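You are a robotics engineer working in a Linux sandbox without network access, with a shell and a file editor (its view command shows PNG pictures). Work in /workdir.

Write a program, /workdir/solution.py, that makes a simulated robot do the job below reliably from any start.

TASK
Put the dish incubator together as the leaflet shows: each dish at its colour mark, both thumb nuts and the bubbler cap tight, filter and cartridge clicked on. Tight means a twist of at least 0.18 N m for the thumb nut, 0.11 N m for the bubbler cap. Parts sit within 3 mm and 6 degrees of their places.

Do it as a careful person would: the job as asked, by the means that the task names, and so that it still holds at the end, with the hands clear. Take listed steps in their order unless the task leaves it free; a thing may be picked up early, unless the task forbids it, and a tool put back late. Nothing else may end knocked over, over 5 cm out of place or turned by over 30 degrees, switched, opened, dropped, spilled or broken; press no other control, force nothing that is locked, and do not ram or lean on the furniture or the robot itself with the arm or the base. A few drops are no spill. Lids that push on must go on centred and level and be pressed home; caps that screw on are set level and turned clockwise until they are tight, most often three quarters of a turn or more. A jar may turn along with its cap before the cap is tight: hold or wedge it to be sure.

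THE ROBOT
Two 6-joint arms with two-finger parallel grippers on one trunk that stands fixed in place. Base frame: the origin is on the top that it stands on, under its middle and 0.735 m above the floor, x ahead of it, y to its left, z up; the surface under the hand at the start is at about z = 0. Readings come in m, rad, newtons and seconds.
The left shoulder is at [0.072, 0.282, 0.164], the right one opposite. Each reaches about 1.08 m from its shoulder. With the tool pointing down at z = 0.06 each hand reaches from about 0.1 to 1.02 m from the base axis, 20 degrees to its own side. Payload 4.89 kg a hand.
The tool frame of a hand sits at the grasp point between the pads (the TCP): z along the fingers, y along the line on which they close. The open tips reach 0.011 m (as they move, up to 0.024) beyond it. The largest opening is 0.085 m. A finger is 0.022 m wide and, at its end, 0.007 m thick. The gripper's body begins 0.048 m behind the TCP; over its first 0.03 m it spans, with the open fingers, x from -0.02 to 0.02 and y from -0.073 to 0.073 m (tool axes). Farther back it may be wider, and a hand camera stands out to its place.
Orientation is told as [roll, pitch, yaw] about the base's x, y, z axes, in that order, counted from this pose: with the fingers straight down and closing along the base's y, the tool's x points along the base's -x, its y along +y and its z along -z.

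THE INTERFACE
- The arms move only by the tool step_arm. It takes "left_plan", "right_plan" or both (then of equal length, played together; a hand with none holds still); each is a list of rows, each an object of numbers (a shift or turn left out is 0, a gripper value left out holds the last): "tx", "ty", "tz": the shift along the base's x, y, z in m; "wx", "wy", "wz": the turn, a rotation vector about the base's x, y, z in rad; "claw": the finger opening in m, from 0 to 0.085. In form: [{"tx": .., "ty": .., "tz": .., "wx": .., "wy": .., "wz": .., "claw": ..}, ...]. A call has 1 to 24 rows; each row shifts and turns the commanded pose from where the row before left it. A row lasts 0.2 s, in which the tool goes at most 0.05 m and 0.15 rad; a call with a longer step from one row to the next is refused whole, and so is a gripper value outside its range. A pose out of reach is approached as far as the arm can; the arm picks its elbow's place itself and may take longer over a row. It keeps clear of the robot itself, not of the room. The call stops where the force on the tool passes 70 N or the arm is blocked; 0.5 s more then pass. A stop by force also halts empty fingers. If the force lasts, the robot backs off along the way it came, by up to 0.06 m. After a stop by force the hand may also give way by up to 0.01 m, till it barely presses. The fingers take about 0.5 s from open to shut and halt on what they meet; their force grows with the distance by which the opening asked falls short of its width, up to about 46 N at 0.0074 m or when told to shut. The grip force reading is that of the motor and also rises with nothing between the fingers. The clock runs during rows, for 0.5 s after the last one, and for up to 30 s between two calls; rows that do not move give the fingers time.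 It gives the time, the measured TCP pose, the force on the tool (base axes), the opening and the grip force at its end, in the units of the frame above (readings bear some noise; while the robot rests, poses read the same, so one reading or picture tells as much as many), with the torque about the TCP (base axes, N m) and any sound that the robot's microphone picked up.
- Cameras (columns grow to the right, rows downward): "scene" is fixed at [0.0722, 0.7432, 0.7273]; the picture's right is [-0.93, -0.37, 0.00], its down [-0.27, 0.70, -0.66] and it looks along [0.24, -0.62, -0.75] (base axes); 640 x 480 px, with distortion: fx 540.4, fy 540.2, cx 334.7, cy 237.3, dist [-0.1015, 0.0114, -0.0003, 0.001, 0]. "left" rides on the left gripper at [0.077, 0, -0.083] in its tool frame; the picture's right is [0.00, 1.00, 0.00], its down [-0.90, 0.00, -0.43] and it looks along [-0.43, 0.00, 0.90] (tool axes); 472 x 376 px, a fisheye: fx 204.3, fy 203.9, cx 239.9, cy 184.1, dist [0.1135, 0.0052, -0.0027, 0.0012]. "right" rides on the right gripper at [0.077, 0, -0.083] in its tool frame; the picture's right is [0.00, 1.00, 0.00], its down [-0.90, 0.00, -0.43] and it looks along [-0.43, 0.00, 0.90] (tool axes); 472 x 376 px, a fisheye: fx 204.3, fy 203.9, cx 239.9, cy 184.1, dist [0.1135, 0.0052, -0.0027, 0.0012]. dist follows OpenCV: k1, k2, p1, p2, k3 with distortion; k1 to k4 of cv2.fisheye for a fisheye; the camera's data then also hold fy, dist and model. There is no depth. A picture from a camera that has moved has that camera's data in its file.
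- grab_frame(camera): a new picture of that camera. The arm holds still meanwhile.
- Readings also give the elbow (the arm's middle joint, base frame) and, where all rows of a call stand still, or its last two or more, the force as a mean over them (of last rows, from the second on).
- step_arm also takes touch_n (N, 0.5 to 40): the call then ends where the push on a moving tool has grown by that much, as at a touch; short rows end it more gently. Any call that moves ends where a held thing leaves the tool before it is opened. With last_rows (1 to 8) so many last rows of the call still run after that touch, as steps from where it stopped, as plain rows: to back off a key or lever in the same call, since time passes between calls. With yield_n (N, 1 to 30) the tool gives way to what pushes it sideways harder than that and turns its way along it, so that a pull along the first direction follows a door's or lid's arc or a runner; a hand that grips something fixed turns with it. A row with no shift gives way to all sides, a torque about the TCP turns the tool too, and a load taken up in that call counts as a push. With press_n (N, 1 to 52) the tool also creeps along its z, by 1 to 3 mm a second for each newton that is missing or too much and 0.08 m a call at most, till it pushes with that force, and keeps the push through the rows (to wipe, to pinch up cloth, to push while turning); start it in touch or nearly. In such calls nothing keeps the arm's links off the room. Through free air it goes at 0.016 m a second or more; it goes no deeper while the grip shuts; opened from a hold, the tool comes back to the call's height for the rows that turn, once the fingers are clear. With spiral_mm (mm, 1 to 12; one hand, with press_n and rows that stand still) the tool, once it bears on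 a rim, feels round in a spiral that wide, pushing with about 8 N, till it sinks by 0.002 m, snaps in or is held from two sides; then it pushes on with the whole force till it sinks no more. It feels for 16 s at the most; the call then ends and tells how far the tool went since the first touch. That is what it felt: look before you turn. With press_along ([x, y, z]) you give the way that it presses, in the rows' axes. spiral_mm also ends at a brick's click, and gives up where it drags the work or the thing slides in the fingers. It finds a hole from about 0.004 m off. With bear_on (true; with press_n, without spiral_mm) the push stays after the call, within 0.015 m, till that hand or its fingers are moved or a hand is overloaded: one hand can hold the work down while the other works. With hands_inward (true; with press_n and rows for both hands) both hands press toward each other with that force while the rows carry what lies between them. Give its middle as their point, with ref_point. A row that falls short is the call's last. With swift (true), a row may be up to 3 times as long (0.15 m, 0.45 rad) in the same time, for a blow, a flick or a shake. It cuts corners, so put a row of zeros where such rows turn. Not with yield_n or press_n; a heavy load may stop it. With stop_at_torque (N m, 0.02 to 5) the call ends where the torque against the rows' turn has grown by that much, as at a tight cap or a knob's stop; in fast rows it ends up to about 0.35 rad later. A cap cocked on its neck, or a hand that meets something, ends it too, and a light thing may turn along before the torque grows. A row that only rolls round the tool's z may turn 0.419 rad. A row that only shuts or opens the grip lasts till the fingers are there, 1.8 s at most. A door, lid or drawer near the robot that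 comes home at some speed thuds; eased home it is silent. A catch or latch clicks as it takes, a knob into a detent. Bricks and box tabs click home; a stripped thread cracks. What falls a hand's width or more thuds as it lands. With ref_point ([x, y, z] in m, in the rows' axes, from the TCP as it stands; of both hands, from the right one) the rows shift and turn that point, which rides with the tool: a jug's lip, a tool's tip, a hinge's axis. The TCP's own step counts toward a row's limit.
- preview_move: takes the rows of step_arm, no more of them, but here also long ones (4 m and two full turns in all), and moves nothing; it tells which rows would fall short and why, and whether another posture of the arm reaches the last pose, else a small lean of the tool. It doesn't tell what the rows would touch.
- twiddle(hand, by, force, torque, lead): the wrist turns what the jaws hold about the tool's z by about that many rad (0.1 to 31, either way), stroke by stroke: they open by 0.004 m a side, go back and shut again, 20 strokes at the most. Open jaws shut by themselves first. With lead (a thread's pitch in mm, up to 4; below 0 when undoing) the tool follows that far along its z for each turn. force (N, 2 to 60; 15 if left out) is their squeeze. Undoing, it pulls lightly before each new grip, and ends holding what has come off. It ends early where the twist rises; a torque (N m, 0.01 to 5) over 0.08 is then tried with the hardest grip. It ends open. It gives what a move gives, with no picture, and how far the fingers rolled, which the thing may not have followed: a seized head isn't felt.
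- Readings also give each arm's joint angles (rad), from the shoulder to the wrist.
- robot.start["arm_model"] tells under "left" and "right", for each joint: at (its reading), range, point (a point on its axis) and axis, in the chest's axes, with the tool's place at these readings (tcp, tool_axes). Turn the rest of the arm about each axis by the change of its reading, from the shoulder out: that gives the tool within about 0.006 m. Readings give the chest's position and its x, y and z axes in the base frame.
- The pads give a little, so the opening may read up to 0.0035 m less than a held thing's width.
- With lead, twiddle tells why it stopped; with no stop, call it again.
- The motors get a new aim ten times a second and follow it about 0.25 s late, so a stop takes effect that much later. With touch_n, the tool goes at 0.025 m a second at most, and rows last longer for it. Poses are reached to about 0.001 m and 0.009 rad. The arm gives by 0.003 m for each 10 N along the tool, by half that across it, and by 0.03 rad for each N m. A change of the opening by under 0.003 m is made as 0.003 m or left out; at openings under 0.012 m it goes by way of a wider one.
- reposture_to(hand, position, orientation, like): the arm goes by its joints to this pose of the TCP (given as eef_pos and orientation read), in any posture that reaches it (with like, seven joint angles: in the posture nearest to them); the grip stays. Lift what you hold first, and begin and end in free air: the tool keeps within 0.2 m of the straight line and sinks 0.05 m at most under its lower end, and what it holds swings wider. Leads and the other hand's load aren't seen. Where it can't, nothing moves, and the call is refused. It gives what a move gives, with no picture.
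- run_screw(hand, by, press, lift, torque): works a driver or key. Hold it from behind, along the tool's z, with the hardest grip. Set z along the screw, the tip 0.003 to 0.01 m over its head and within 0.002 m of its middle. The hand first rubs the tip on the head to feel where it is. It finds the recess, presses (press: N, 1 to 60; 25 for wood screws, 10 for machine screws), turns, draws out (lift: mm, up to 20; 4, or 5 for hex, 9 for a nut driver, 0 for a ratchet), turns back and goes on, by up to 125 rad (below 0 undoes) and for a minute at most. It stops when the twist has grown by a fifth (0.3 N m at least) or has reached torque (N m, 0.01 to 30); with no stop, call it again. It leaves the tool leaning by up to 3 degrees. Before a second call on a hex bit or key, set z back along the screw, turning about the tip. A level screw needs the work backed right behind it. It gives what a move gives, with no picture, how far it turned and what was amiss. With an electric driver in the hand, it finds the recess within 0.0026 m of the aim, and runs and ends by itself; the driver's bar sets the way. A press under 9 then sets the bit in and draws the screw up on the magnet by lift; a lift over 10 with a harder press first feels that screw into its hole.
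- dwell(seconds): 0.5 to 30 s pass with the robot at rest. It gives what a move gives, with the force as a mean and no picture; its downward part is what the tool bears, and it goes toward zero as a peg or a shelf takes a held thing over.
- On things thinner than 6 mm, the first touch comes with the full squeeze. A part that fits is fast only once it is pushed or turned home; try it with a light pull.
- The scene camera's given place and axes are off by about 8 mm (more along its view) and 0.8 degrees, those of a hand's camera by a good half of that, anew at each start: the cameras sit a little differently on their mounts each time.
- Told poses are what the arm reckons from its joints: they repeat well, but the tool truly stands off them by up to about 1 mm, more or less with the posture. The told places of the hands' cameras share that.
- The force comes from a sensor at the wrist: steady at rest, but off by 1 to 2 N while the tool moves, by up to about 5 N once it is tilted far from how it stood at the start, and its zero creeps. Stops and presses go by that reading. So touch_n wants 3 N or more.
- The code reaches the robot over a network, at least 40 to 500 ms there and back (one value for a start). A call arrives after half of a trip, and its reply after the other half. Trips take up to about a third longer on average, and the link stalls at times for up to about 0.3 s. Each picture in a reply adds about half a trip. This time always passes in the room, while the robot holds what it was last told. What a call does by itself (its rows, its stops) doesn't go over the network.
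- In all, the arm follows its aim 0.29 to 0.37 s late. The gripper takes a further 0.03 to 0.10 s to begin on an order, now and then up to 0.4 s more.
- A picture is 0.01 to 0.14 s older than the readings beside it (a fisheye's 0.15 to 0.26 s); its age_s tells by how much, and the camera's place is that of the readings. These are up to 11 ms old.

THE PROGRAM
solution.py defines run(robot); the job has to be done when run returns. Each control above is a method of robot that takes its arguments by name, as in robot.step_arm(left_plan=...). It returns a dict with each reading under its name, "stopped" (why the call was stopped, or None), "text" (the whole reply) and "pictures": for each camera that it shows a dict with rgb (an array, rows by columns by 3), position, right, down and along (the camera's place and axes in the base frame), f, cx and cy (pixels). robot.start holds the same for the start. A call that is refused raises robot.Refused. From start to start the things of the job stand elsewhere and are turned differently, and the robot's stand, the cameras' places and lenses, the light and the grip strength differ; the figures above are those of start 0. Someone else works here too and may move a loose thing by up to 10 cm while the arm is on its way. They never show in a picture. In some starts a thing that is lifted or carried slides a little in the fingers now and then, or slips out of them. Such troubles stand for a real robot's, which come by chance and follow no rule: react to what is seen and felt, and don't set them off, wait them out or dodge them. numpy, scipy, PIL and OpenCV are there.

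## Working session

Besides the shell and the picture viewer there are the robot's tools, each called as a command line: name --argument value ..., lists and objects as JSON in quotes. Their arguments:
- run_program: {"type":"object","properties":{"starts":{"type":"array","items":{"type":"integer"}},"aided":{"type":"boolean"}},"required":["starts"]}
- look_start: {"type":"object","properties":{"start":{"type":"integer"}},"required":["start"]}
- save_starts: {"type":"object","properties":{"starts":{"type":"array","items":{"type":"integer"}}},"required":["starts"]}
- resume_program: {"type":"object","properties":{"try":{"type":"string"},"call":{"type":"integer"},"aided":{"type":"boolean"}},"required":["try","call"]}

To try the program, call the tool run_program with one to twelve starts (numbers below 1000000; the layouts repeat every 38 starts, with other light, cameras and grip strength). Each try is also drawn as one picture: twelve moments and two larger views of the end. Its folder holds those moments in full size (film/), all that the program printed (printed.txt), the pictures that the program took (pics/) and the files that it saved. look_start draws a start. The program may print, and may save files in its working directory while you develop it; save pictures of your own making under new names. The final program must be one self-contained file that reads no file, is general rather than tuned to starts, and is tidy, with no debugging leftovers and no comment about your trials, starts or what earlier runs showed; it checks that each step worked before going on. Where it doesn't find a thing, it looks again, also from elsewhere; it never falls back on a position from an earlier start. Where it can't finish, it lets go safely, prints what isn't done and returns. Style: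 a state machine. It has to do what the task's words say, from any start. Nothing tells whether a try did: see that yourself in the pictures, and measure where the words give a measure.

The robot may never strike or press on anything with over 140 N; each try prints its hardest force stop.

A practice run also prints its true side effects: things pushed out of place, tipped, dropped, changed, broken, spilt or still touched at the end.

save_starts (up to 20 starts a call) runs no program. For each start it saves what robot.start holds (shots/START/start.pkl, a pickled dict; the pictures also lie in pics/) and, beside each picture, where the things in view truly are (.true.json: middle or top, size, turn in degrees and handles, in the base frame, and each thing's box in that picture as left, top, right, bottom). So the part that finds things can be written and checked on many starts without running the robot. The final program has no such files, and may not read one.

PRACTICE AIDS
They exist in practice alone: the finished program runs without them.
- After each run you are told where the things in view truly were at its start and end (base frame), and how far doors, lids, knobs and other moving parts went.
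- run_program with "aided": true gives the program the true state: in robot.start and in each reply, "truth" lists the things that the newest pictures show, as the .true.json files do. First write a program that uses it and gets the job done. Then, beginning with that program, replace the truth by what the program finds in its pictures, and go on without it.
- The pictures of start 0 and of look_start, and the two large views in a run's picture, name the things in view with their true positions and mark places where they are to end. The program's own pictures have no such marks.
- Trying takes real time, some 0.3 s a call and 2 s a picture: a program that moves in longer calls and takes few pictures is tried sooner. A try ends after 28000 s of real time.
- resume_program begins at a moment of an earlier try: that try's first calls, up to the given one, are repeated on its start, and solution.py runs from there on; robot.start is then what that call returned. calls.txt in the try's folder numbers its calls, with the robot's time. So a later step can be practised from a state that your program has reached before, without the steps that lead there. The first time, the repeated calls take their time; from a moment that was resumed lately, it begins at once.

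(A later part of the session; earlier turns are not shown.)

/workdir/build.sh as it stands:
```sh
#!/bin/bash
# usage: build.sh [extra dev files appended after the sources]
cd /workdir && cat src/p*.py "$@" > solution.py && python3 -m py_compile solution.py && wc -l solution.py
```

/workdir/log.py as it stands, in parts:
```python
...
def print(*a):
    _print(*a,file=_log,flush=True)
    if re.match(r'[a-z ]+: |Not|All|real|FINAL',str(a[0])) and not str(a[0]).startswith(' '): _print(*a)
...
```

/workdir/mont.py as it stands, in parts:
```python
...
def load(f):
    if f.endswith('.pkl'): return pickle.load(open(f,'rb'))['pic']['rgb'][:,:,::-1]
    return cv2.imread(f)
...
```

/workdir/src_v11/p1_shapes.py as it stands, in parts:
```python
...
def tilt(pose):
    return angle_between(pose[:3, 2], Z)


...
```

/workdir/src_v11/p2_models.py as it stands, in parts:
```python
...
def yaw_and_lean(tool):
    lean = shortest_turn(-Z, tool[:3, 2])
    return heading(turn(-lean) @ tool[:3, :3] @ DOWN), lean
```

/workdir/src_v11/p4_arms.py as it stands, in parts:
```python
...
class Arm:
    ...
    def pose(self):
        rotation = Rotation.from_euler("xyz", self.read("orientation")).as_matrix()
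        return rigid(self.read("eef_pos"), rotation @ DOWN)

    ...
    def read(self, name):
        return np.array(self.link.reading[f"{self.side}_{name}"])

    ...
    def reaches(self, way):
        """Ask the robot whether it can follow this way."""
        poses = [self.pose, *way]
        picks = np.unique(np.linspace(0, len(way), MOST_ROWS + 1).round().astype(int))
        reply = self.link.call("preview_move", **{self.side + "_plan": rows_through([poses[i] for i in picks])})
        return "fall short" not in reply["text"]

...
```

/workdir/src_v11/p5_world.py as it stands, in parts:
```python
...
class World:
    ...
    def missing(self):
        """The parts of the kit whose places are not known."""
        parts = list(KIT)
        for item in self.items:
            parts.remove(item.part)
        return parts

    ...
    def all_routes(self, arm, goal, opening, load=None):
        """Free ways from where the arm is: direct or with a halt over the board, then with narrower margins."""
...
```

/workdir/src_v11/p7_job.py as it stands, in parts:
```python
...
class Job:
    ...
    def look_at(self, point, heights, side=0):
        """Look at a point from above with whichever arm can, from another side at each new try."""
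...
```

```bash
cd /workdir && sed -n 395,500p runs/052_start254/calls.txt | awk '{printf "%s:%s:%s ", $1,$2,substr($4,1,4)} END{print ""}'; ls runs/052_start254/pics/*.json | xargs -n1 basename | sort -n | tail -20 | tr '\n' ' '; python3 - <<'EOF'
import json,glob,os,numpy as np
fs=sorted(glob.glob('/workdir/runs/052_start254/pics/*.json'),key=lambda f:int(os.path.basename(f).split('_')[0]))
for f in fs[-20:]:
    j=json.load(open(f)); print(os.path.basename(f),np.round(j['position'],3),np.round(j['along'],2),np.round(j['right'],2))
EOF
```

```text
395:1054.2:prev 396:1055.9:step 397:1055.9:grab 398:1057.0:step 399:1060.1:step 400:1061.5:step 401:1064.1:step 402:1066.8:step 403:1067.8:step 404:1069.2:step 405:1070.7:step 406:1071.9:step 407:1102.0:prev 408:1105.8:step 409:1105.9:prev 410:1111.3:step 411:1116.9:step 412:1118.5:step 413:1119.6:step 414:1121.0:step 415:1121.1:grab 416:1151.1:prev 417:1152.8:step 418:1153.8:step 419:1154.9:step 420:1154.9:grab 421:1156.4:prev 422:1156.9:prev 423:1158.2:prev 424:1158.5:prev 425:1159.7:prev 426:1159.8:prev 427:1159.9:prev 428:1160.0:prev 429:1160.3:prev 430:1160.4:prev 431:1160.5:prev 432:1160.6:prev 433:1161.4:prev 434:1161.5:prev 435:1161.6:prev 436:1161.7:prev 437:1162.0:prev 438:1162.1:prev 439:1162.2:prev 440:1162.3:prev 441:1163.1:prev 442:1163.2:prev 443:1163.2:prev 444:1163.3:prev 445:1163.6:prev 446:1163.7:prev 447:1163.8:prev 448:1163.9:prev 449:1164.6:prev 450:1164.7:prev 451:1164.8:prev 452:1164.9:prev 453:1165.2:prev 454:1165.3:prev 455:1165.4:prev 456:1165.5:prev 457:1166.7:prev 458:1167.0:prev 459:1168.3:prev 460:1168.3:prev 461:1168.5:prev 462:1168.5:prev 463:1168.9:prev 464:1169.0:prev 465:1169.1:prev 466:1169.2:prev 467:1170.0:prev 468:1170.1:prev 469:1170.2:prev 470:1170.3:prev 471:1170.6:prev 472:1170.7:prev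 473:1170.8:prev 474:1170.9:prev 475:1171.7:prev 476:1171.8:prev 477:1171.9:prev 478:1172.0:prev 479:1172.3:prev 480:1172.4:prev 481:1172.5:prev 482:1172.6:prev 483:1173.4:prev 484:1173.5:prev 485:1173.6:prev 486:1173.6:prev 487:1174.0:prev 488:1174.0:prev 489:1174.1:prev 490:1174.2:prev 491:1204.2:prev 492:1205.7:step 493:1206.8:step 494:1207.8:step 495:1207.8:grab 496:1209.7:prev 497:1210.1:prev 498:1211.3:prev 499:1211.7:prev 500:1212.8:prev 
383_right.json 391_left.json 397_left.json 408_left.json 426_right.json 432_right.json 438_right.json 446_right.json 465_left.json 471_left.json 546_left.json 622_left.json 698_left.json 774_left.json 849_left.json 925_left.json 1001_left.json 1076_left.json 1152_left.json 1227_left.json 383_right.json [ 0.272 -0.236  0.224] [ 0.42  0.09 -0.9 ] [-0.21  0.98 -0.  ]
391_left.json [ 0.296 -0.35   0.13 ] [-0.01  0.82 -0.57] [-1.   -0.01  0.  ]
397_left.json [ 0.338 -0.096  0.299] [-0.55  0.15 -0.82] [ 0.27  0.96 -0.  ]
408_left.json [ 0.252 -0.021  0.28 ] [ 0.25 -0.36 -0.9 ] [ 0.82  0.57 -0.  ]
426_right.json [ 0.339 -0.232  0.225] [ 0.42  0.08 -0.9 ] [-0.18  0.98 -0.  ]
432_right.json [ 0.312 -0.29   0.186] [ 0.26  0.34 -0.91] [-0.79  0.61  0.  ]
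438_right.json [ 0.241 -0.14   0.272] [ 0.31  0.31 -0.9 ] [-0.7   0.72  0.  ]
446_right.json [ 0.244 -0.138  0.3  ] [ 0.3   0.3  -0.91] [-0.71  0.71  0.  ]
465_left.json [-0.069  0.043  0.223] [-0.42 -0.07 -0.9 ] [ 0.17 -0.99 -0.  ]
471_left.json [-0.07   0.043  0.301] [-0.43 -0.08 -0.9 ] [ 0.17 -0.99  0.  ]
546_left.json [-0.07   0.043  0.301] [-0.43 -0.08 -0.9 ] [ 0.17 -0.99  0.  ]
622_left.json [-0.07   0.043  0.301] [-0.43 -0.08 -0.9 ] [ 0.17 -0.99  0.  ]
698_left.json [-0.07   0.043  0.301] [-0.43 -0.08 -0.9 ] [ 0.17 -0.99  0.  ]
774_left.json [-0.07   0.043  0.301] [-0.43 -0.08 -0.9 ] [ 0.17 -0.99  0.  ]
849_left.json [-0.07   0.043  0.301] [-0.43 -0.08 -0.9 ] [ 0.17 -0.99  0.  ]
925_left.json [-0.07   0.043  0.301] [-0.43 -0.08 -0.9 ] [ 0.17 -0.99  0.  ]
1001_left.json [-0.07   0.043  0.301] [-0.43 -0.08 -0.9 ] [ 0.17 -0.99  0.  ]
1076_left.json [-0.07   0.043  0.301] [-0.43 -0.08 -0.9 ] [ 0.17 -0.99  0.  ]
1152_left.json [-0.07   0.043  0.301] [-0.43 -0.08 -0.9 ] [ 0.17 -0.99  0.  ]
1227_left.json [-0.07   0.043  0.301] [-0.43 -0.08 -0.9 ] [ 0.17 -0.99  0.  ]
```

```bash
cd /workdir && sed -n 1010,1175p solution.py
```

```text
        leans = [17] if part is BOTTLE else [] if part.can_lie else [22, 40]
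        return np.r_[self.tips(part), np.array(leans * (part in self.upset)) * DEG]

    def tops(self):
        """The level faces that something may rest on, the highest first: height, solid and pose."""
        faces = [(item.part.solids[-1], item.pose) for item in self.items if item.seated and item.part.sides == 2]
        faces += [(HOUSING, self.base), (BOARD, self.bench), (TABLE, self.bench)]
        tops = [(carry(pose, solid.centre)[2] + solid.half[2], solid, pose) for solid, pose in faces]
        return sorted(tops, key=lambda top: -top[0])

    def floor(self, point):
        """The height of the face under this point."""
        return next((height for height, solid, pose in self.tops()
                     if solid.distance(carry(inverse(pose), (*point[:2], height - MM))) <= 6 * MM), 0)

    def obstacles(self, without=None):
        fixed = [(BASE, self.base), *((thing, self.bench) for thing in (BENCH, *FIXTURES))]
        return fixed + [(item.part, item.pose) for item in self.items if item is not without]

    @property
    def leaflet(self):
        return self.bench @ shifted(LEAFLET_POSE, self.leaflet_shift * Y)

    def surroundings(self):
        return [(LEAFLET, self.leaflet), (WALLS, self.bench), (MAST, np.eye(4))]

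    @staticmethod
    def gaps(points, obstacles, radius=0.0, far=0.06):
        """For each obstacle, its distance from the nearest point, up to far."""
        found = np.full(len(obstacles), far)
        radius = np.broadcast_to(radius, len(points))
        for index, (thing, pose) in enumerate(obstacles):
            offset = points - carry(pose, thing.middle)
            near = np.einsum("ij,ij->i", offset, offset) < (thing.bound + radius + far) ** 2
            if near.any():
                found[index] = min(far, (thing.distance(carry(inverse(pose), points[near])) - radius[near]).min())
        return found

    def arm_room(self, arm, tool, points=None):
        """Room, less a margin, from the arm's limits, from itself, the resting arm and the surroundings.

        The margin is smallest at the finger tips.
        """
        inner, outer, room = arm.links(tool)
        if room < 0:
            return room
        points = carry(tool, hand_points(0.0)) if points is None else points
        hand = np.c_[points, -10 * MM * ramp(length(points - tool[:3, 3]), 0.06, 0.04)][::5]
        other = self.other(arm)
        other_hand = beads(other.rest[:3, 3], carry(other.rest, (0.03, 0, -0.1)), 0.08, 2)
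        moving = np.vstack([hand, outer])
        return min(room, gap_between(hand, inner) - 0.03,
                   gap_between(moving, np.vstack([*other.links(other.rest)[:2], other_hand])) - 0.012,
                   self.gaps(moving[:, :3], self.surroundings(), moving[:, 3]).min() - 0.012,
                   self.gaps(outer[:, :3], self.obstacles(), outer[:, 3]).min() - 0.015)

    def load_room(self, load, tool):
        """Room, less a margin, between what the hand carries and the arms' links."""
        if not load:
            return np.inf
        other, skin = self.other(load.arm), carry(tool @ load.hold, load.item.part.skin[::3])
        links = np.vstack([load.arm.links(tool)[0], *other.links(other.rest)[:2]])
        return gap_between(np.c_[skin, np.full(len(skin), MARGIN)], links)

    def is_free(self, arm, tool, opening, load=None, slack=0.0):
        """Whether the hand, and what it carries, is well clear of everything at this pose."""
        points, margin = carry(tool, hand_points(round(opening, 3))), MARGIN
        if load:
            points, margin = np.vstack([points, carry(tool @ load.hold, load.item.part.skin)]), load.margin
        clear = points[:, 2].min() > CRUISE and self.gaps(points, self.obstacles(load and load.item)).min() > margin
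        return clear and min(self.arm_room(arm, tool, points), self.load_room(load, tool)) >= -slack

    def way_out(self, arm, pose, ahead):
        """The roomiest way forward to this x: from between the arm's foot and the mast, or off a wall."""
        way = [pose]
        while way[-1][0, 3] < ahead:
            options = [shifted(way[-1], np.array([20, aside, 0]) * MM) for aside in (0, -6, 6, -15, 15)]
            way.append(max(options, key=lambda tool: self.arm_room(arm, tool)))
        return way

    def routes(self, arm, start, goal, opening, load=None, slack=0.0):
        """Free ways that go straight up, across and straight down: the lowest one of each shape."""
        def free(way, within):
            return all(self.is_free(arm, tool, opening, load, within) for tool in way)

        def passable(way):
            return all(min(self.arm_room(arm, tool), self.load_room(load, tool)) > -5 * MM - slack / 2 for tool in way)

        ceilings = sorted({0.3, max(0.3, start[2, 3], goal[2, 3])})
        for ahead, elbow_room in [(-1, arm.ELBOW_ROOM), (0.24, arm.ELBOW_ROOM), (0.36, arm.ELBOW_ROOM), (-1, 0)]:
            for ceiling, height in itertools.product(ceilings, np.arange(0.11, 0.42, 0.02)):
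                above = [rigid((*pose[:2, 3], np.clip(pose[2, 3], height, max(height, ceiling))), pose[:3, :3])
                         for pose in (start, goal)]
                up, down = line(start, above[0]), line(above[1], goal)
                if free(above, 2 * slack) and passable(up + down):
                    out, back = (self.way_out(arm, pose, ahead) for pose in above)
                    across = out[1:] + arm.sweep(out[-1], back[-1], elbow_room) + back[-2::-1]
                    if free(across, slack):
                        yield up + across + down
                        break

    def all_routes(self, arm, goal, opening, load=None):
        """Free ways from where the arm is: direct or with a halt over the board, then with narrower margins."""
        halts = [self.on_base((ahead, -aside * arm.mirror), 0.25)[:3, 3] for ahead in (60, 150) for aside in (150, 0)]
        for slack in (0, SLACK):
            yield from self.routes(arm, arm.pose, goal, opening, load, slack)
            for point in halts:
                halt = rigid(point, attitude(arm.pan(rigid(point, DOWN))))
                for first in self.routes(arm, arm.pose, halt, opening, load, slack):
                    yield from (first + second for second in self.routes(arm, halt, goal, opening, load, slack))

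    def vantage(self, arm, point, yaws, heights, asides=(0,)):
        """Ways to the first free pose at which the arm's camera is over this point, or this far aside."""
        for height, yaw, aside in itertools.product(heights, yaws, asides):
            axes = attitude(yaw)
            tool = rigid((*(point - axes @ (0.75 * LENS + aside * Y))[:2], height), axes)
            in_sight = gap_between(beads(carry(tool, LENS), point, 0.02, 8), arm.links(tool)[0]) > 0
            ways = self.routes(arm, arm.pose, tool, WIDE_OPEN)
            first = in_sight and self.is_free(arm, tool, WIDE_OPEN) and next(ways, None)
            if first:
                return itertools.chain([first], ways)
        return ()

    def stance(self, grasp, gripping, slack=0.0):
        """How the hand stands round its item at this pose, with the best opening; None without room."""
        arm, width, tool = grasp.arm, grasp.handle.width, gripping @ inverse(grasp.hold)
        shut, others = carry(tool, hand_points(width)), self.obstacles(grasp.item)
        if arm.links(tool)[2] < -3 * slack or self.gaps(shut, others, far=0.01).min() < LEAST_GAP - slack:
            return None
        room = min(self.arm_room(arm, shifted(tool, rise * Z), shut + rise * Z) for rise in (0, HOVER, 2 * HOVER))
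        if room < -3 * slack:
            return None
        roll = abs(wrap(yaw_and_lean(tool)[0] - arm.pan(tool)))
        bumps = sum(np.allclose(tool, bump, atol=(0.2, 0.2, 0.2, 5 * MM)) for bump in self.bumps)
        awkward, options = 0.3 * np.exp(-room / 0.01) + 0.03 * roll + abs(tool[2, 1]) + 2 * bumps, []
        for play in (10 * MM, 6.5 * MM, 4 * MM, 2.5 * MM):
            opening = round(min(width + 2 * play, WIDE_OPEN), 3)
            points = carry(tool, hand_points(opening))
            points = points[points[:, 2] < 0.17]
            column = np.vstack([points + rise * Z for rise in (0, 0.012, 0.025, 0.045)])
            gaps = self.gaps(column, [*others, (grasp.item.part, gripping)], far=0.02)
            if gaps.min() > LEAST_GAP - slack:
                cost = np.exp(-gaps / (4 * MM)).sum() + awkward
                options.append(Stance(cost, LEAST_GAP if bumps else gaps.min(), opening, tool))
            if gaps[:-1].min() > 2 * MM + play:
                break
        return min(options, key=lambda option: option.cost, default=None)

    def best_stance(self, grasp, pose, most_lean=78 * DEG):
        """Of the turns about the item's axis that look alike, the one at which the hand stands best."""
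        count, options = grasp.item.part.sides or 18, []
        if count > 4 and tilt(pose) > 10 * DEG:
            pose = rigid(pose[:3, 3], level_across(pose[:3, 2]))
        for angle in np.arange(count) * 2 * np.pi / count:
            gripping = pose @ rigid(rotation=turn(angle * Z))
            tool = gripping @ inverse(grasp.hold)
            if abs(tool[2, 1]) < 0.3 and angle_between(tool[:3, 2], -Z) < most_lean:
                options.append(self.stance(grasp, gripping))
        return min(filter(None, options), key=lambda option: option.cost, default=None)

    def picks(self, item, handle, arms, size, slide):
        """The grasps by which the item can be lifted, with the hand leaning off its axis by this much."""
        for arm, lean in itertools.product(arms, {size, -size}):
            grasp = Grasp(arm, item, handle, handle.hold(lean, item.tipped, slide))
            grasp.pick = self.best_stance(grasp, item.pose, (53 if item.tipped else 62) * DEG)
            if grasp.pick:
```

```bash
cd /workdir && python3 - <<'EOF'
from PIL import Image
d='runs/052_start254/'
W=Image.new('RGB',(472*3,376*2))
for i,n in enumerate(['426_right','438_right','446_right','465_left','471_left']):
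    W.paste(Image.open(d+'pics/'+n+'.png'),((i%3)*472,(i//3)*376))
import glob
W.paste(Image.open(sorted(glob.glob(d+'film/*'))[-1]).resize((472,354)),(944,376))
W.save('view/a.png')
EOF
grep -n -E "MAST|FIXTURES|^WALLS|^TABLE|LOOKOUTS|MOST_TROUBLES" solution.py
```

```text
364:TABLE = Solid("white", (2000, 2000), -148, -48)
366:WALLS = Thing([Solid("white", (50, 2000), -50, 1500, (516, 0)), Solid("white", (2000, 50), -50, 1500, (0, -732))])
371:FIXTURES = [Thing([HOLDER]), Thing(PINS)]
374:MAST = Thing([Solid("black", 50, 0, 60), Solid("black", 36, 60, 85), Solid("black", (72, 28), 82, 108, (-30, 0)),
1026:        fixed = [(BASE, self.base), *((thing, self.bench) for thing in (BENCH, *FIXTURES))]
1034:        return [(LEAFLET, self.leaflet), (WALLS, self.bench), (MAST, np.eye(4))]
1734:MOST_TROUBLES = 12
1738:LOOKOUTS = list(itertools.product((60, 190, -70, -170), (0, -200, 200, -380, 380, -540, 540)))
1822:                state = self.recover if self.troubles[self.step] < MOST_TROUBLES else self.give_up
2024:        points = [world.on_base(place)[:3, 3] for place in LOOKOUTS]
```

View /workdir/view/a.png

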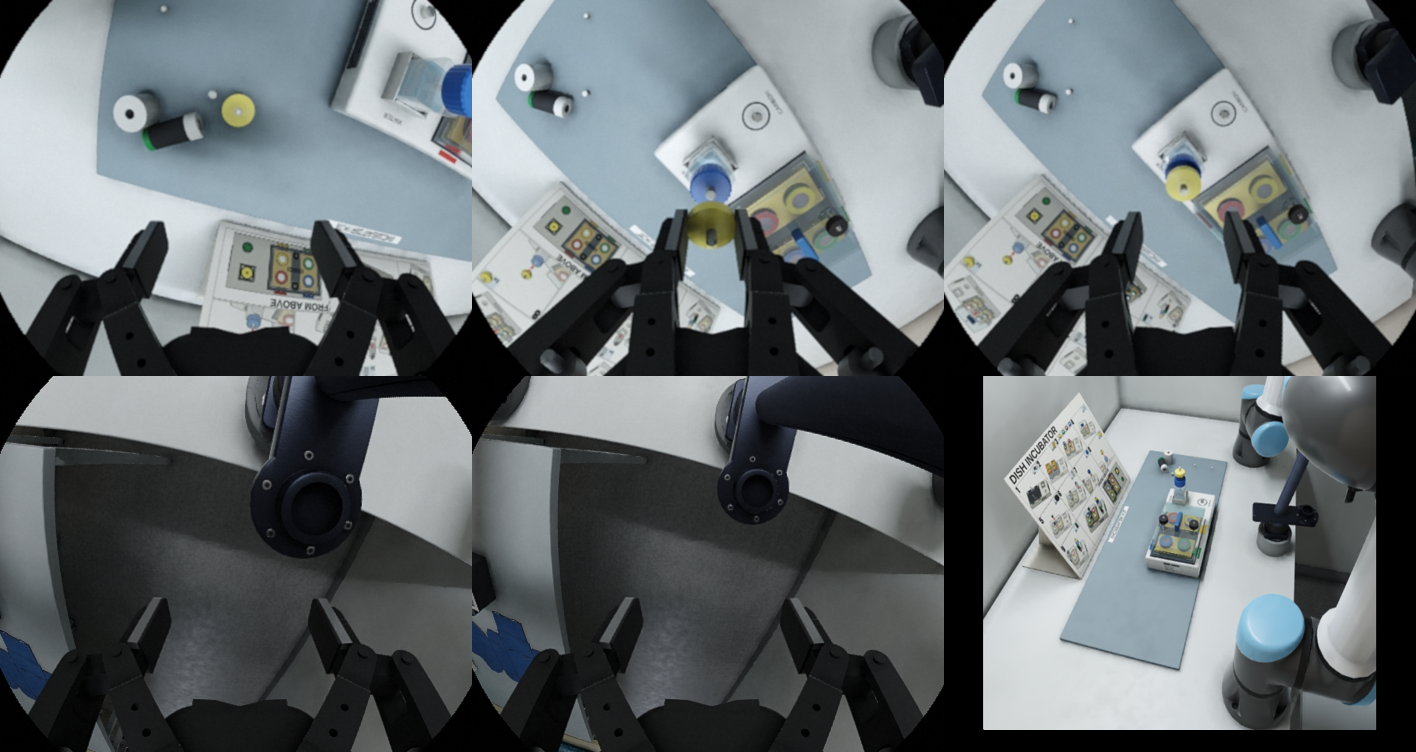

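```bash
cd /workdir && sed -n 1455,1730p solution.py
```

```text
    def find_leaflet(self, views):
        """Place the leaflet behind the board: where the views, laid on its plane, show the same print."""
        world, across, details = self.world, np.arange(-350, 351, 5) * MM, []
        sheet = carry(world.bench @ LEAFLET_POSE, list(itertools.product([0], across, np.arange(20, 280, 5) * MM)))
        for view in views:
            shade = cv2.blur(view.colours(view.project(sheet).reshape(len(across), -1, 2)).min(-1), (1, 3))
            shade[~view.sees(sheet).reshape(shade.shape)] = np.nan
            details.append(np.tanh(np.gradient(shade, axis=0) / 0.15))
        alike = sum(np.nansum(first * second, 1) for first, second in itertools.combinations(details, 2))
        printed = np.clip(alike, 0, np.median(alike[np.abs(across) < 0.12]))
        world.leaflet_shift = max(across[np.abs(across) < 0.12],
                                  key=lambda shift: printed[np.abs(across - shift) < 212 * MM].sum())

    def patches(self, plan, solid, least, most):
        """The blobs of a solid's paint, dull or shining. On the board, black may run into shadows, which are bluer."""
        view, mask, black = plan.view, plan.painted(solid.paint), solid.paint == "black"
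        pixels = plan.blobs(mask, least, most)
        for pixel in plan.blobs(mask & plan.warm() if black else plan.painted(solid.paint, solid.sheen), least, most):
            likely = not black or view.sees(view.at_height(pixel[None], 0.01), self.screens())[0]
            if likely and all(length(pixel - other) > 2 for other in pixels):
                pixels.append(pixel)
        return pixels

    def sightings(self, part, low, high):
        """Spots of two plans that may show one of the part's solids, and how it would be tipped."""
        tips, slants = self.world.tips(part), self.world.slants(part)
        if part is BOTTLE:
            neck, glass, water = part.shown
            mouth = neck.moved(neck.centre + neck.half * Z)
            yield from ((mouth, pixel, slants[slants < 45 * DEG]) for pixel in high.rings(10 * MM))
            for solid, mask in zip((water, glass), low.unlike_the_ground(self.world.bench)):
                yield from ((solid, pixel, slants) for pixel in low.blobs(mask, 9 * MM, 35 * MM))
        if part is DISHES["yellow"]:
            yield from ((part.solids[1], pixel, tips[:1]) for pixel in low.windows("yellow", 11 * MM))
        if part in DISHES.values() and part in self.world.upset:
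            bottom = part.underside[0]
            pixels = low.blobs(low.painted(bottom.paint, bottom.sheen), 12 * MM, 33 * MM)
            yield from ((bottom, pixel, tips[-1:]) for pixel in pixels)
        for solid in part.shown[:2 if part is CARTRIDGE else 1]:
            least = solid.half.min() if tips.any() else solid.half[0]
            if solid.paint in VIVID_PAINTS:
                pixels = self.patches(low, solid, 0.6 * least, 1.3 * solid.half[0] + 10 * MM)
                yield from ((solid, pixel, slants) for pixel in pixels)

    def explained(self, view, paint, pixel):
        """Whether a spot of this paint belongs to the robot, the leaflet or something known."""
        world = self.world
        low, high = (view.at_height(pixel[None], height) for height in (0.01, 0.085))
        if length(low[0] - view.eye) > SIGHT or view.shows_robot_at(low[0]):
            return True
        alike = (paint, *MISTAKEN_FOR.get(paint, ())) if paint in VIVID_PAINTS else (*CLEAR_PAINTS, "white")
        things = [(item.part.solids, item.pose) for item in world.items]
        things += [([*self.face(), RING], world.base), ([HOLDER], world.bench)]
        screens = [(solid, pose) for solids, pose in things for solid in solids if solid.paint in alike]
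        screens += [(SOCKET, world.base), (HOLDER, world.bench)] if paint == "black" else []
        tall = [(solid, pose) for thing, pose in world.surroundings() for solid in thing.solids]
        return not (view.sees(low, screens) & view.sees(high, tall))[0]

    def guesses(self, view, part, solid, pixel, tips):
        """Poses at which the part, resting on something, shows this solid at this pixel."""
        tops = self.world.tops()
        for rotation in attitudes(part, tips):
            rise = (rotation @ solid.centre)[2] - (part.skin @ rotation[2]).min()
            for height, face, pose in tops:
                point = view.at_height(pixel, height + rise)
                if face.distance(carry(inverse(pose), point - (rise + MM) * Z)) <= 6 * MM:
                    yield rigid(point - rotation @ solid.centre, rotation)
                    if face is BOARD:
                        break

    def laid_level(self, part, pose):
        """The nearest pose in which the part rests on the level face under it."""
        axis, key = pose[:3, 2], part.shown[0].centre
        tip = min(self.world.tips(part), key=lambda tip: abs(tip - tilt(pose)))
        resting = np.sin(tip) * unit(axis * (1, 1, 0)) + np.cos(tip) * Z
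        rotation = level_across(resting) if 0 < tip < np.pi else turn(shortest_turn(axis, resting)) @ pose[:3, :3]
        level = rigid(carry(pose, key) - rotation @ key, rotation)
        floor = self.world.floor(carry(pose, key)) + (TUBE_PLAY if part is CAP and tilt(level) < 45 * DEG else 0)
        return shifted(level, (floor - carry(level, part.skin)[:, 2].min()) * Z)

    def over_board(self, points, margin):
        offsets = carry(inverse(self.world.bench), points) - BOARD.centre
        return (np.abs(offsets) < BOARD.half + margin)[:, :2].all(1)

    def propped(self, part, pose):
        """The pose in which a flat-bottomed part rests here, perhaps with one end on the board."""
        foot, level = part.solids[-1], turn(shortest_turn(pose[:3, 2], Z)) @ pose[:3, :3]
        rim = foot.sharp_edges()[:, :3] * (1, 1, 0) @ level.T
        floors = BOARD_TOP * self.over_board(rim + pose[:3, 3], 3 * MM)
        slope_x, slope_y, height = linprog(Z, -(rim + Z), -floors, bounds=(None, None)).x
        return rigid((*pose[:2, 3], height), turn((slope_y, -slope_x, 0)) @ level)

    def ruled_out(self, part, pose):
        """Whether the part would lie where the holder is. The mat looks like a nut, but none gets onto it."""
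        depth = -HOLDER.distance(carry(inverse(self.world.bench) @ pose, part.skin)).min()
        on_the_mat = part is NUT and CHAMBER.distance(carry(inverse(self.world.base) @ pose, part.middle)) < 0
        return on_the_mat or (depth > 7 * MM and (part is not CAP or tilt(pose) > 20 * DEG))

    def shadowy(self, item):
        """Whether it is a nut that lies where something else is, and so may be only that thing's shadow."""
        others = [(other.part, other.pose) for other in self.world.items if other is not item]
        gaps = self.world.gaps(carry(item.pose, item.part.skin), [(Thing([HOLDER]), self.world.bench), *others])
        return item.part is NUT and gaps.min() < -2.5 * MM

    @staticmethod
    def judge(part, pose, views, screens, sigma, reaches=(4, 3, 2, 1.5)):
        """Fit the part. Returns its pose and a merit that counts both its edges and its paints."""
        pose, quality = fit(part.looks(pose), pose, views, sigma, reaches, screens)
        seen, painted = appearance(part, pose, views[-1], screens)
        glassy = part is BOTTLE or (part.heart == "glass" and part.looks(pose) is part.flank)
        return pose, quality / (0.75 if glassy else 1) * ramp(painted, 0.2, 0.7) * ramp(seen, 0.3, 0.6)

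    def measure(self, part, pose, views, screens):
        """Fit the part at rest on the level or on the board's edge, or tipped where near views clearly say so."""
        options, level = [], self.laid_level(part, pose)
        fallen = part in self.world.upset and not part.can_lie
        if distance_to(views[-1], part, pose) < NEAR + 0.05 * fallen:
            swing, doubt = (25 * DEG, 0.1 / len(views)) if part.can_lie else (8 * DEG, 0.13 if fallen else 0.25)
            pose, merit = self.judge(part, pose, views, screens, loosely(5 * MM, 3 * MM * len(views), swing))
            level = self.laid_level(part, pose)
            shift, swing = part.apart(pose, level)
            if shift > 4 * MM or swing > max(3 * DEG, 3 * MM / part.bound):
                sunk = max(0, -self.world.gaps(carry(pose, part.skin), self.world.obstacles()[:2]).min())
                sight = views[-1].eye - pose[:3, 3]
                options.append((shifted(pose, sunk * sight / sight[2]), merit - doubt))
        level, merit = self.judge(part, level, views, screens, on_the_flat(5 * MM, 15 * DEG))
        sunk = self.over_board(carry(level, part.skin), -4 * MM).any() and level[2, 3] < BOARD_TOP / 2
        options.append((level, merit - 0.15 * sunk))
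        if not part.can_lie and tilt(self.propped(part, level)) > tilt(level) + 1 * DEG:
            for _ in range(2):
                level, merit = self.judge(part, self.propped(part, level), views, screens, on_the_flat(5 * MM, 5 * DEG))
            options.append((level, merit))
        return max(options, key=lambda option: option[1])

    def best_fit(self, part, guesses, views, screens):
        """The best of these guesses, fitted, and its merit. Standing is likelier than lying."""
        rough = [self.judge(part, guess, views, screens, *leeway(part, guess))
                 for guess in guesses if not self.ruled_out(part, guess)]
        rough = sorted((pair for pair in rough if pair[1] > LEAST_MERIT / 4), key=lambda pair: -pair[1])
        kinds = [[pose for pose, _ in rough if np.digitize(tilt(pose), (10 * DEG, 20 * DEG, UPTURNED)) == kind][:most]
                 for kind, most in enumerate((3, 3, 6 if part in (BOTTLE, PLATE) else 3, 3))]
        fine = [self.measure(part, pose, views, screens) for poses in kinds for pose in poses]
        return max(fine, key=lambda pair: pair[1] - 0.06 * abs(wrap(tilt(pair[0]), np.pi)), default=(guesses[0], 0.0))

    @staticmethod
    def blank(pose, views, screens, otherwise):
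        """Whether the top of a plate lacks the dark rims of its wells, in the newest view that shows it from near."""
        spokes = circle(36)[:, None] * np.arange(12, 25, 0.5)[:, None]
        points = carry(pose, np.vstack([spokes + (0, side * WELL_OFFSET, 13) for side in (-1, 1)]) * MM)
        for view in reversed(views):
            clear = view.sees(points.reshape(-1, 3), screens).reshape(len(points), -1).all(1)
            if distance_to(view, PLATE, pose) < NEAR and clear.mean() > 0.5:
                shade = cv2.blur(view.colours(view.project(points[clear]))[..., :2].mean(-1), (1, 3))
                dips = (np.minimum(shade[:, :-8], shade[:, 8:]) - shade[:, 4:-4]).max(1) / shade.mean(1)
                return np.percentile(dips, 75) < 0.05
        return otherwise

    def identify(self, part, guesses, views, screens):
        """The part's pose and its merit. A plate that may have fallen is fitted upright, and then told by its wells."""
        screens = [screen for screen in screens if any(view.may_matter(screen, part, guesses[0]) for view in views)]
        if part is not PLATE or part not in self.world.upset:
            return self.best_fit(part, guesses, views, screens)
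        upright = [guess @ PLATE_FLIP if tilt(guess) > UPTURNED else guess for guess in guesses]
        pose, merit = self.best_fit(part, upright, views, screens)
        return pose @ PLATE_FLIP if self.blank(pose, views, screens, tilt(guesses[0]) > UPTURNED) else pose, merit

    def search(self, views, leads=()):
        """Add to the world those missing parts that the views show. leads are items just given up."""
        world, found = self.world, []
        for view in views if world.missing() else ():
            plans = [Plan(view, height, 1.5 * MM, min(0.42, 1.5 * view.eye[2])) for height in (0.025, 0.075)]
            trials = [(item.part, item.part.heart, view.project(item.key), [item.pose]) for item in leads]
            trials += [(part, solid.paint, pixel, list(self.guesses(view, part, solid, pixel, tips)))
                       for part in dict.fromkeys(world.missing())
                       for solid, pixel, tips in self.sightings(part, *plans)
                       if not self.explained(view, solid.paint, pixel)]
            found += [(*self.identify(part, guesses, [view], self.screens()), part, view, paint, pixel)
                      for part, paint, pixel, guesses in trials]
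        for pose, merit, part, view, paint, pixel in sorted(found, key=lambda each: -each[1]):
            item = Item(part, pose, view)
            convincing = merit > LEAST_MERIT + 0.2 * self.shadowy(item)
            if convincing and part in world.missing() and not self.explained(view, paint, pixel):
                world.items.append(item)

    def follow_base(self, view):
        """Fit the incubator anew where the view shows it well; what is on it moves along."""
        world, (solids, least_quality) = self.world, self.landmarks()
        dishes = [dish.shown[0] for dish in DISHES.values() if MAT not in solids]
        screens = [screen for screen in self.screens() if screen[0] not in (HOUSING, MAT, *dishes)]
        outline = carry(world.base, np.vstack([solid.sharp_edges()[:, :3] + solid.centre for solid in solids]))
        trust = ramp(view.sees(outline, screens).mean(), 0.4, 0.7)
        if length(view.eye - world.base[:3, 3]) > NEAR or not trust:
            return
        sigma = on_the_flat(2 * MM * trust, 0.5 * DEG * trust)
        pose, quality = fit(solids, world.base, [view], sigma, (4, 3, 2, 1.5), screens)
        if quality < least_quality:
            pose = self.find_base([view], world.base)
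        if pose is not None:
            for item in world.items:
                if item.seated:
                    item.pose = pose @ inverse(world.base) @ item.pose
            world.base = pose

    def follow_holder(self, view):
        """Correct the board's place by the holder on it, where the view shows that well."""
        world, screens = self.world, [screen for screen in self.screens() if screen[0] is not HOLDER]
        outline = carry(world.bench, HOLDER.sharp_edges()[:, :3] + HOLDER.centre)
        if length(view.eye - outline.mean(0)) < 0.24 and view.sees(outline, screens).mean() > 0.7:
            pose, quality = fit([HOLDER], world.bench, [view], on_the_flat(3 * MM, 1e-5), screens=screens)
            if quality > 0.5:
                world.bench = pose

    def observe(self, view, held=None):
        """Check the loose items that this view shows from near, and look for those that are missing."""
        world, doubted = self.world, {}
        self.follow_base(view)
        self.follow_holder(view)
        for item in world.items:
            part, screens = item.part, self.screens(item)
            if item.seated or item is held or distance_to(view, part, item.pose) > NEAR:
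                continue
            screens = [screen for screen in screens if view.may_matter(screen, part, item.pose)]
            seen, painted = appearance(part, item.pose, view, screens)
            pose, merit = self.judge(part, item.pose, [view], screens, on_the_flat(5 * MM, 10 * DEG))
            unsure = merit < LEAST_MERIT or item.distance > NEAR or length((pose - item.pose)[:3, 3]) > 3 * MM
            if (seen > 0.85 and unsure) or ((seen > 0.6 or self.shadowy(item)) and merit < LEAST_MERIT / 3):
                doubted[item] = painted > 0.4 and merit > LEAST_MERIT / 2
        world.items = [item for item in world.items if item not in doubted]
        self.search([view], doubted)
        for item, likely in doubted.items():
            pixel = view.project(item.key)
            if likely and item.part in world.missing() and not self.explained(view, item.part.heart, pixel):
                world.items.append(item)

    def refine(self, item, view, earlier):
        """Fit an item to this view, together with an earlier near one if they agree. Returns whether it is made out."""
        part = item.part
        tips = [*self.world.tips(part), *[45 * DEG] * part.can_lie]
        pivots = [solid.centre for solid in (part.shown[::2] if part is BOTTLE else part.shown[:1])]
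        guesses = [rigid(carry(item.pose, pivot) - rotation @ pivot, rotation)
                   for pivot, rotation in itertools.product(pivots, attitudes(part, tips))]
        if part in self.world.upset and not part.can_lie:
            guesses += self.guesses(view, part, part.shown[0], view.project(item.key), self.world.slants(part))
        near = earlier and distance_to(earlier, part, item.pose) < NEAR
        for views in ([earlier, view], [view]) if near else ([view],):
            pose, merit = self.identify(part, [item.pose, *guesses], views, self.screens(item))
            if merit > LEAST_MERIT:
                item.pose = pose
                item.seen_in(view)
                return True
        return False

    def look(self, arm, held=None):
        """Take a picture and bring the world up to date with it."""
        view = arm.picture(self.world.other(arm))
        self.observe(view, held)
        return view

    def in_hand(self, item, view, swings=(0,)):
        """Fit the held item, which may have slid down in the fingers and swung by one of these angles."""
        screens, sigma = self.screens(item), loosely(1.5 * MM, 3 * MM, 2 * DEG)
        pads = view.tool @ rigid(12 * MM * Z)
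        poses = [shifted(pads @ rigid(rotation=turn(swing * Y)) @ inverse(pads) @ item.pose, -drop * MM * Z)
                 for swing in swings for drop in (0, 4, 8)]
        return max((self.judge(item.part, pose, [view], screens, sigma) for pose in poses), key=lambda pair: pair[1])

    def settle(self, item, view, sigma, least_merit=LEAST_MERIT / 2):
        """Fit a seated item anew, where the view shows it. Returns whether it does."""
        screens = self.screens(item)
        pose, merit = self.judge(item.part, item.pose, [view], screens, sigma)
        upturned = item.part is PLATE and PLATE in self.world.upset and self.blank(pose, [view], screens, False)
        if merit <= least_merit or upturned:
            return False
        item.pose = pose
        return True
```

```bash
cd /workdir && sed -n 360,380p solution.py && cat > probe254.py <<'EOF'

def _choose(j):
    w=j.world
    for it in w.items: print('item: ',it.part.name,it.key/MM,'tilt',tilt(it.pose)/DEG,'dist',it.distance,'view',getattr(it.view,'n',None))
    print('missing: ',[p.name for p in w.missing()])
    j.step=j.steps[-1]; j.arm=j.arms[0]
    v=j.look_at(np.array([-.087,.04,.013]),(0.14,0.17,0.2))
    a=j.arm
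    print('pose: ',a.side,a.pose[:3,3]/MM,yaw_and_lean(a.pose)[0]/DEG,'pan',a.pan(a.pose)/DEG,a.read('joint angles')/DEG)
    for k,way in enumerate(itertools.islice(w.all_routes(a,a.rest,a.opening),6)):
        ok=a.reaches(way); t=j.link.reading['text']
        print('way: ',k,ok,len(way),[tuple((p[:3,3]/MM).round().astype(int).tolist()) for p in way[::4]],re.sub(r'\s+',' ',t)[:500])
    return None
Job.choose=_choose
def verdict(): pass
EOF
./build.sh log.py probe254.py; tail -22 log.py | head -12
```

```text
HOLDER = Solid("white", 16, -40, -2, HOLDER_PLACE, holes=[(4, 0, 1)])
SOCKET = Solid("white", (22.5, 22.5), 0, 18, SOCKET_PLACE)
STUDS = [Solid("white", 3, 0, 54, place) for place in STUD_PLACES]
PINS = [Solid("white", 4, -40, -31, place) for place in [(100, -257), (33, -324), (-33, -324)]]
TABLE = Solid("white", (2000, 2000), -148, -48)
BENCH = Thing([TABLE, BOARD])
WALLS = Thing([Solid("white", (50, 2000), -50, 1500, (516, 0)), Solid("white", (2000, 50), -50, 1500, (0, -732))])
NIPPLE = Solid("white", 4, 0, 10, NIPPLE_PLACE)
BRACKETS = [Solid("white", (7, 7), 0, 6, (x, middle + y)) for _, middle in PLATE_PLACES
            for x, y in itertools.product((-49, 49), (-25, 25))]
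BASE = Thing([HOUSING, SOCKET, NIPPLE, *STUDS, *BRACKETS])
FIXTURES = [Thing([HOLDER]), Thing(PINS)]
LEAFLET = Thing([Solid("white", (30, 212), 0, 300, (30, 0))])
LEAFLET_POSE = rigid((245 * MM, 0, -BASE_TOP), turn(27 * DEG * Y))
MAST = Thing([Solid("black", 50, 0, 60), Solid("black", 36, 60, 85), Solid("black", (72, 28), 82, 108, (-30, 0)),
              Solid("black", 22, 108, 900, (-6, 0))])


# ---------------------------------------------------------------- the hand

WIDE_OPEN = 0.085
2389 solution.py
    p=item.pose; q,m=self.judge(item.part,p,[view],self.screens(item),sigma); r=_st(self,item,view,sigma,*a)
    print('     settle %s m %.2f d%s a%.1f'%(item.part.name,m,(q-p)[:3,3]/MM,item.part.apart(q,p)[1]/DEG),vs_truth(item.part,q),base_vs_truth(self.world)); return r
Eyes.settle=settle
_feel=Arm.feel
def feel(self,goal,force=4,step=1.2*MM):
    r=_feel(self,goal,force,step)
    if D.state=='seat' and force==4: print('     feel',r,(self.pose-D.job.grasp.place.tool)[:3,3]/MM,'F',self.read('contact_force'))
    return r
Arm.feel=feel
_run=run
def run(robot):
    t=time.time(); _run(robot); print('real %.0f s, calls %d, pictures %d'%(time.time()-t,D.calls,D.n))
```

run_program --starts '[254]' --aided true

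```text
start 254: the program ran to its end; ended at 84 s after 43 calls; force stops 0; side effects: none; picture: runs/053_start254/film.png
truly, at the start (base frame, m): dish plate middle [0.224, 0.242, 0.015], turned -6.0 degrees; dish plate middle [0.275, 0.372, 0.015], turned -178.0 degrees; blue culture dish middle [0.213, -0.226, 0.015], turned -95.0 degrees; red culture dish middle [0.288, -0.183, 0.015], turned -96.0 degrees; green culture dish middle [0.231, -0.29, 0.015], turned -3.0 degrees; yellow culture dish middle [0.223, -0.176, 0.015], turned -96.0 degrees; chamber cover middle [0.47, 0.338, 0.037], turned -108.0 degrees; humidifier bottle middle [0.392, -0.005, 0.042], turned -174.0 degrees; thumb nut middle [0.182, -0.347, 0.015], turned -62.0 degrees; thumb nut middle [0.3, -0.338, 0.015], turned -63.0 degrees; bubbler cap middle [0.387, -0.374, 0.025], turned 143.0 degrees; gas filter middle [0.358, -0.228, 0.024], turned -109.0 degrees; carbon cartridge middle [0.392, -0.289, 0.021], turned -72.0 degrees; incubator leaflet middle [0.616, -0.029, 0.133], turned -96.0 degrees; incubator kit board middle [0.348, 0.001, 0.023], turned -96.0 degrees; incubator base middle [0.277, 0.009, 0.055], turned -96.0 degrees
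truly, at the end (base frame, m): dish plate middle [0.224, 0.242, 0.015], turned -6.0 degrees; dish plate middle [0.275, 0.372, 0.015], turned -178.0 degrees; blue culture dish middle [0.213, -0.226, 0.015], turned -95.0 degrees; red culture dish middle [0.288, -0.183, 0.015], turned -96.0 degrees; green culture dish middle [0.231, -0.29, 0.015], turned -3.0 degrees; yellow culture dish middle [0.223, -0.176, 0.015], turned -96.0 degrees; chamber cover middle [0.47, 0.338, 0.037], turned -108.0 degrees; humidifier bottle middle [0.392, -0.005, 0.042], turned -174.0 degrees; thumb nut middle [0.182, -0.347, 0.015], turned -62.0 degrees; thumb nut middle [0.3, -0.338, 0.015], turned -63.0 degrees; bubbler cap middle [0.387, -0.374, 0.025], turned 143.0 degrees; gas filter middle [0.358, -0.228, 0.024], turned -109.0 degrees; carbon cartridge middle [0.392, -0.289, 0.021], turned -72.0 degrees; incubator base middle [0.277, 0.009, 0.055], turned -96.0 degrees
:  thumb nut [ 182.6 -346.4   17. ] tilt 0.0 dist 0.41130051477660384 view 6
item:  dish plate [276.9 373.   14.5] tilt 0.0 dist 0.4110508635065012 view 2
item:  bubbler cap [ 377.4 -366.4   25. ] tilt 89.99999997180191 dist 0.40510624508735943 view 6
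item:  dish plate [224.2 243.7  14.5] tilt 8.537736462515939e-07 dist 0.389784923720717 view 2
item:  gas filter [ 358.2 -228.2   24. ] tilt 8.537736462515939e-07 dist 0.36490310252341845 view 6
item:  thumb nut [ 300.1 -337.4   20.5] tilt 89.99999995932417 dist 0.3889857394798933 view 6
item:  cartridge [ 392.1 -289.7   20.8] tilt 90.00000015504627 dist 0.38599302771311417 view 6
missing:  []
pose:  left [-144.9   32.4  139.8] -172.05951235737612 pan -99.88987234738246 [ 99.9  -2.2   0.  124.  121.9  89.7 -72.2]
way:  0 True 53 [(-145, 32, 140), (-65, 92, 140), (15, 152, 140), (95, 152, 140), (175, 152, 140), (255, 152, 140), (268, 164, 166), (280, 175, 193), (293, 186, 220), (305, 197, 247), (318, 209, 273), (330, 220, 300), (330, 220, 460), (330, 220, 620)] every row is in reach
way:  1 True 61 [(-145, 32, 140), (-65, 92, 140), (15, 152, 140), (95, 152, 140), (175, 152, 140), (255, 152, 140), (335, 152, 140), (375, 158, 153), (374, 169, 180), (373, 181, 207), (372, 192, 233), (371, 203, 260), (370, 214, 287), (330, 220, 300), (330, 220, 460), (330, 220, 620)] every row is in reach
way:  2 True 56 [(-145, 32, 140), (-65, 92, 140), (15, 152, 140), (95, 152, 140), (175, 152, 140), (255, 152, 140), (274, 153, 170), (292, 153, 200), (311, 153, 230), (330, 153, 260), (348, 153, 290), (347, 170, 299), (330, 220, 340), (330, 220, 500)] every row is in reach
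way:  3 True 56 [(-145, 32, 140), (-65, 92, 140), (15, 152, 140), (95, 152, 140), (175, 152, 140), (255, 152, 140), (274, 153, 170), (292, 153, 200), (311, 153, 230), (330, 153, 260), (348, 153, 290), (347, 170, 299), (330, 220, 340), (330, 220, 500)] every row is in reach
way:  4 True 59 [(-145, 32, 140), (-65, 92, 140), (15, 152, 140), (95, 152, 140), (175, 152, 140), (255, 152, 140), (274, 153, 170), (292, 153, 200), (311, 153, 230), (330, 153, 260), (348, 153, 290), (373, 154, 298), (370, 220, 300), (330, 220, 380), (330, 220, 540)] every row is in reach
way:  5 True 56 [(-145, 32, 140), (-65, 92, 140), (15, 152, 140), (95, 152, 140), (175, 152, 140), (255, 152, 140), (274, 153, 170), (292, 153, 200), (311, 153, 230), (330, 153, 260), (348, 153, 290), (347, 170, 299), (330, 220, 340), (330, 220, 500)] every row is in reach
real 154 s, calls 43, pictures 11
```

```bash
cd /workdir && cat rv.py | head -40; ls runs/053_start254; sed -n '/^class View/,/def project/p' src/p3_vision.py; cat runs/052_start254/pics/446_right.json | head -c 900
```

```text
from dev import *
exec(open('/workdir/truthworld.py').read())
np.set_printoptions(precision=1,suppress=True,linewidth=200)
BYNAME={p.name:p for p in KIT}
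def rd(r): return glob.glob('/workdir/runs/%s*'%r)[0] if not r.startswith('/') else r
def getview(r,n):
    x=pickle.load(open(rd(r)+'/v%03d.pkl'%n,'rb')); pic=dict(x['pic']); pic['rgb']=cv2.imdecode(pic['rgb'],1)
    c=Camera(); c.error=x['error']; c.white=x['white']; v=View(pic,c,x['tool'],x['opening'],x['body']); v.x=x; v.n=n; v.truth=x['truth']; v.label=x['label']
    return v
def state(r,n):
    """view n and the world as it was just before it"""
    v=getview(r,n); x=v.x; L=fake(0); w=World([Arm(L,'left'),Arm(L,'right')]); w.base,w.bench,w.leaflet_shift=x['base'],x['bench'],x['shift']
    for a in w.arms: L.reading[a.side+'_eef_pos']=a.rest[:3,3]
    e=Eyes(w); e.marks=x['marks']
    for name,pose,seated,dist,vn in x['items']:
        it=Item(BYNAME[name],pose); it.seated=seated; it.distance=dist
        if vn is not None and dist<NEAR: it.view=getview(r,vn)
        w.items.append(it)
    return v,w,e
def full(v): return np.clip(225*np.maximum(v.image[:,:,::-1],0)**0.8,0,255).astype(np.uint8)[::-1,::-1].copy()
def show(r,ns,cols=3,items=True,out='/workdir/view/a.png'):
    ims=[]
    for n in ns:
        v=getview(r,n); im=cv2.resize(full(v)[::-1,::-1].copy(),None,fx=1.3,fy=1.3,interpolation=cv2.INTER_CUBIC)
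        try: its=getview(r,n+1).x['items']
        except Exception: its=v.x['items']
        for name,pose,seated,dist,vn in its if items else []:
            eye=carry(inverse(pose),v.eye)
            for s in BYNAME[name].shown:
                for p in v.project(carry(pose,s.edges(eye)[::2,:3])):
                    if np.abs(p).max()<2000: cv2.circle(im,tuple(int(c) for c in (p+.5)*1.3),0,(255,0,255),-1)
        im=im[::-1,::-1].copy(); cv2.putText(im,'%d %s %s'%(n,v.label,v.x['part']),(5,20),0,.6,(0,0,255),2); ims.append(im)
    while len(ims)%cols: ims.append(ims[0]*0)
    cv2.imwrite(out,np.vstack([np.hstack(ims[i:i+cols]) for i in range(0,len(ims),cols)]))
def vs(part,pose,T):
    best=None
    for t in T or []:
        if NAMES.get(t['name']) is part:
            d=carry(pose,Z*t['size'][2]/2)-np.array(t['centre'])
            if best is None or length(d)<length(best[0]): best=(d,t)
calls.txt
film
film.png
log.txt
pics
printed.txt
solution.py
v000.pkl
v001.pkl
v002.pkl
v003.pkl
v004.pkl
v005.pkl
v006.pkl
v007.pkl
v008.pkl
v009.pkl
v010.pkl
class View:
    """One picture from a hand's camera."""

    def __init__(self, picture, camera, tool, opening, body=np.zeros((0, 4))):
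        self.picture, self.camera, self.tool, self.body = picture, camera, tool, body
        axes = np.array([picture["right"], picture["down"], picture["along"]], float).T
        self.told = rigid(picture["position"], turn(rotvec(axes)))
        self.fingers = [(solid, tool) for solid in finger_solids(opening)]
        rgb = np.asarray(picture["rgb"], np.float32)
        if camera.white is None:
            camera.white = self.bench_white(rgb)
        self.image = rgb / camera.white
        self.recalibrate()

    @staticmethod
    def bench_white(rgb):
        pixels = rgb[:len(rgb) // 2].reshape(-1, 3)
        level = pixels.min(1)
        low, high = np.percentile(level, [72, 92])
        return np.median(pixels[(level >= low) & (level <= high)], axis=0).astype(np.float32)

    def recalibrate(self):
        error, picture = self.camera.error, self.picture
        self.pose = self.told @ rigid(error[:3], turn(error[3:6]))
        self.eye = self.pose[:3, 3]
        self.focal = np.array([picture["f"], picture["fy"]]) * (1 + error[6])
        self.middle = np.array([picture["cx"], picture["cy"]]) - 0.5 + error[7:9] * picture["f"]

    def bend(self, angle):
        return angle * np.polyval([*self.picture["dist"][::-1], 1], angle ** 2)

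    def project(self, points):
{"position": [0.2435, -0.1379, 0.3002], "right": [-0.7054, 0.7088, 0.0016], "down": [0.6426, 0.6387, 0.4233], "along": [0.299, 0.2997, -0.906], "f": 204.3, "cx": 239.9, "cy": 184.1, "fy": 203.9, "dist": [0.1135, 0.0052, -0.0027, 0.0012], "model": "fisheye", "age_s": 0.179}
```

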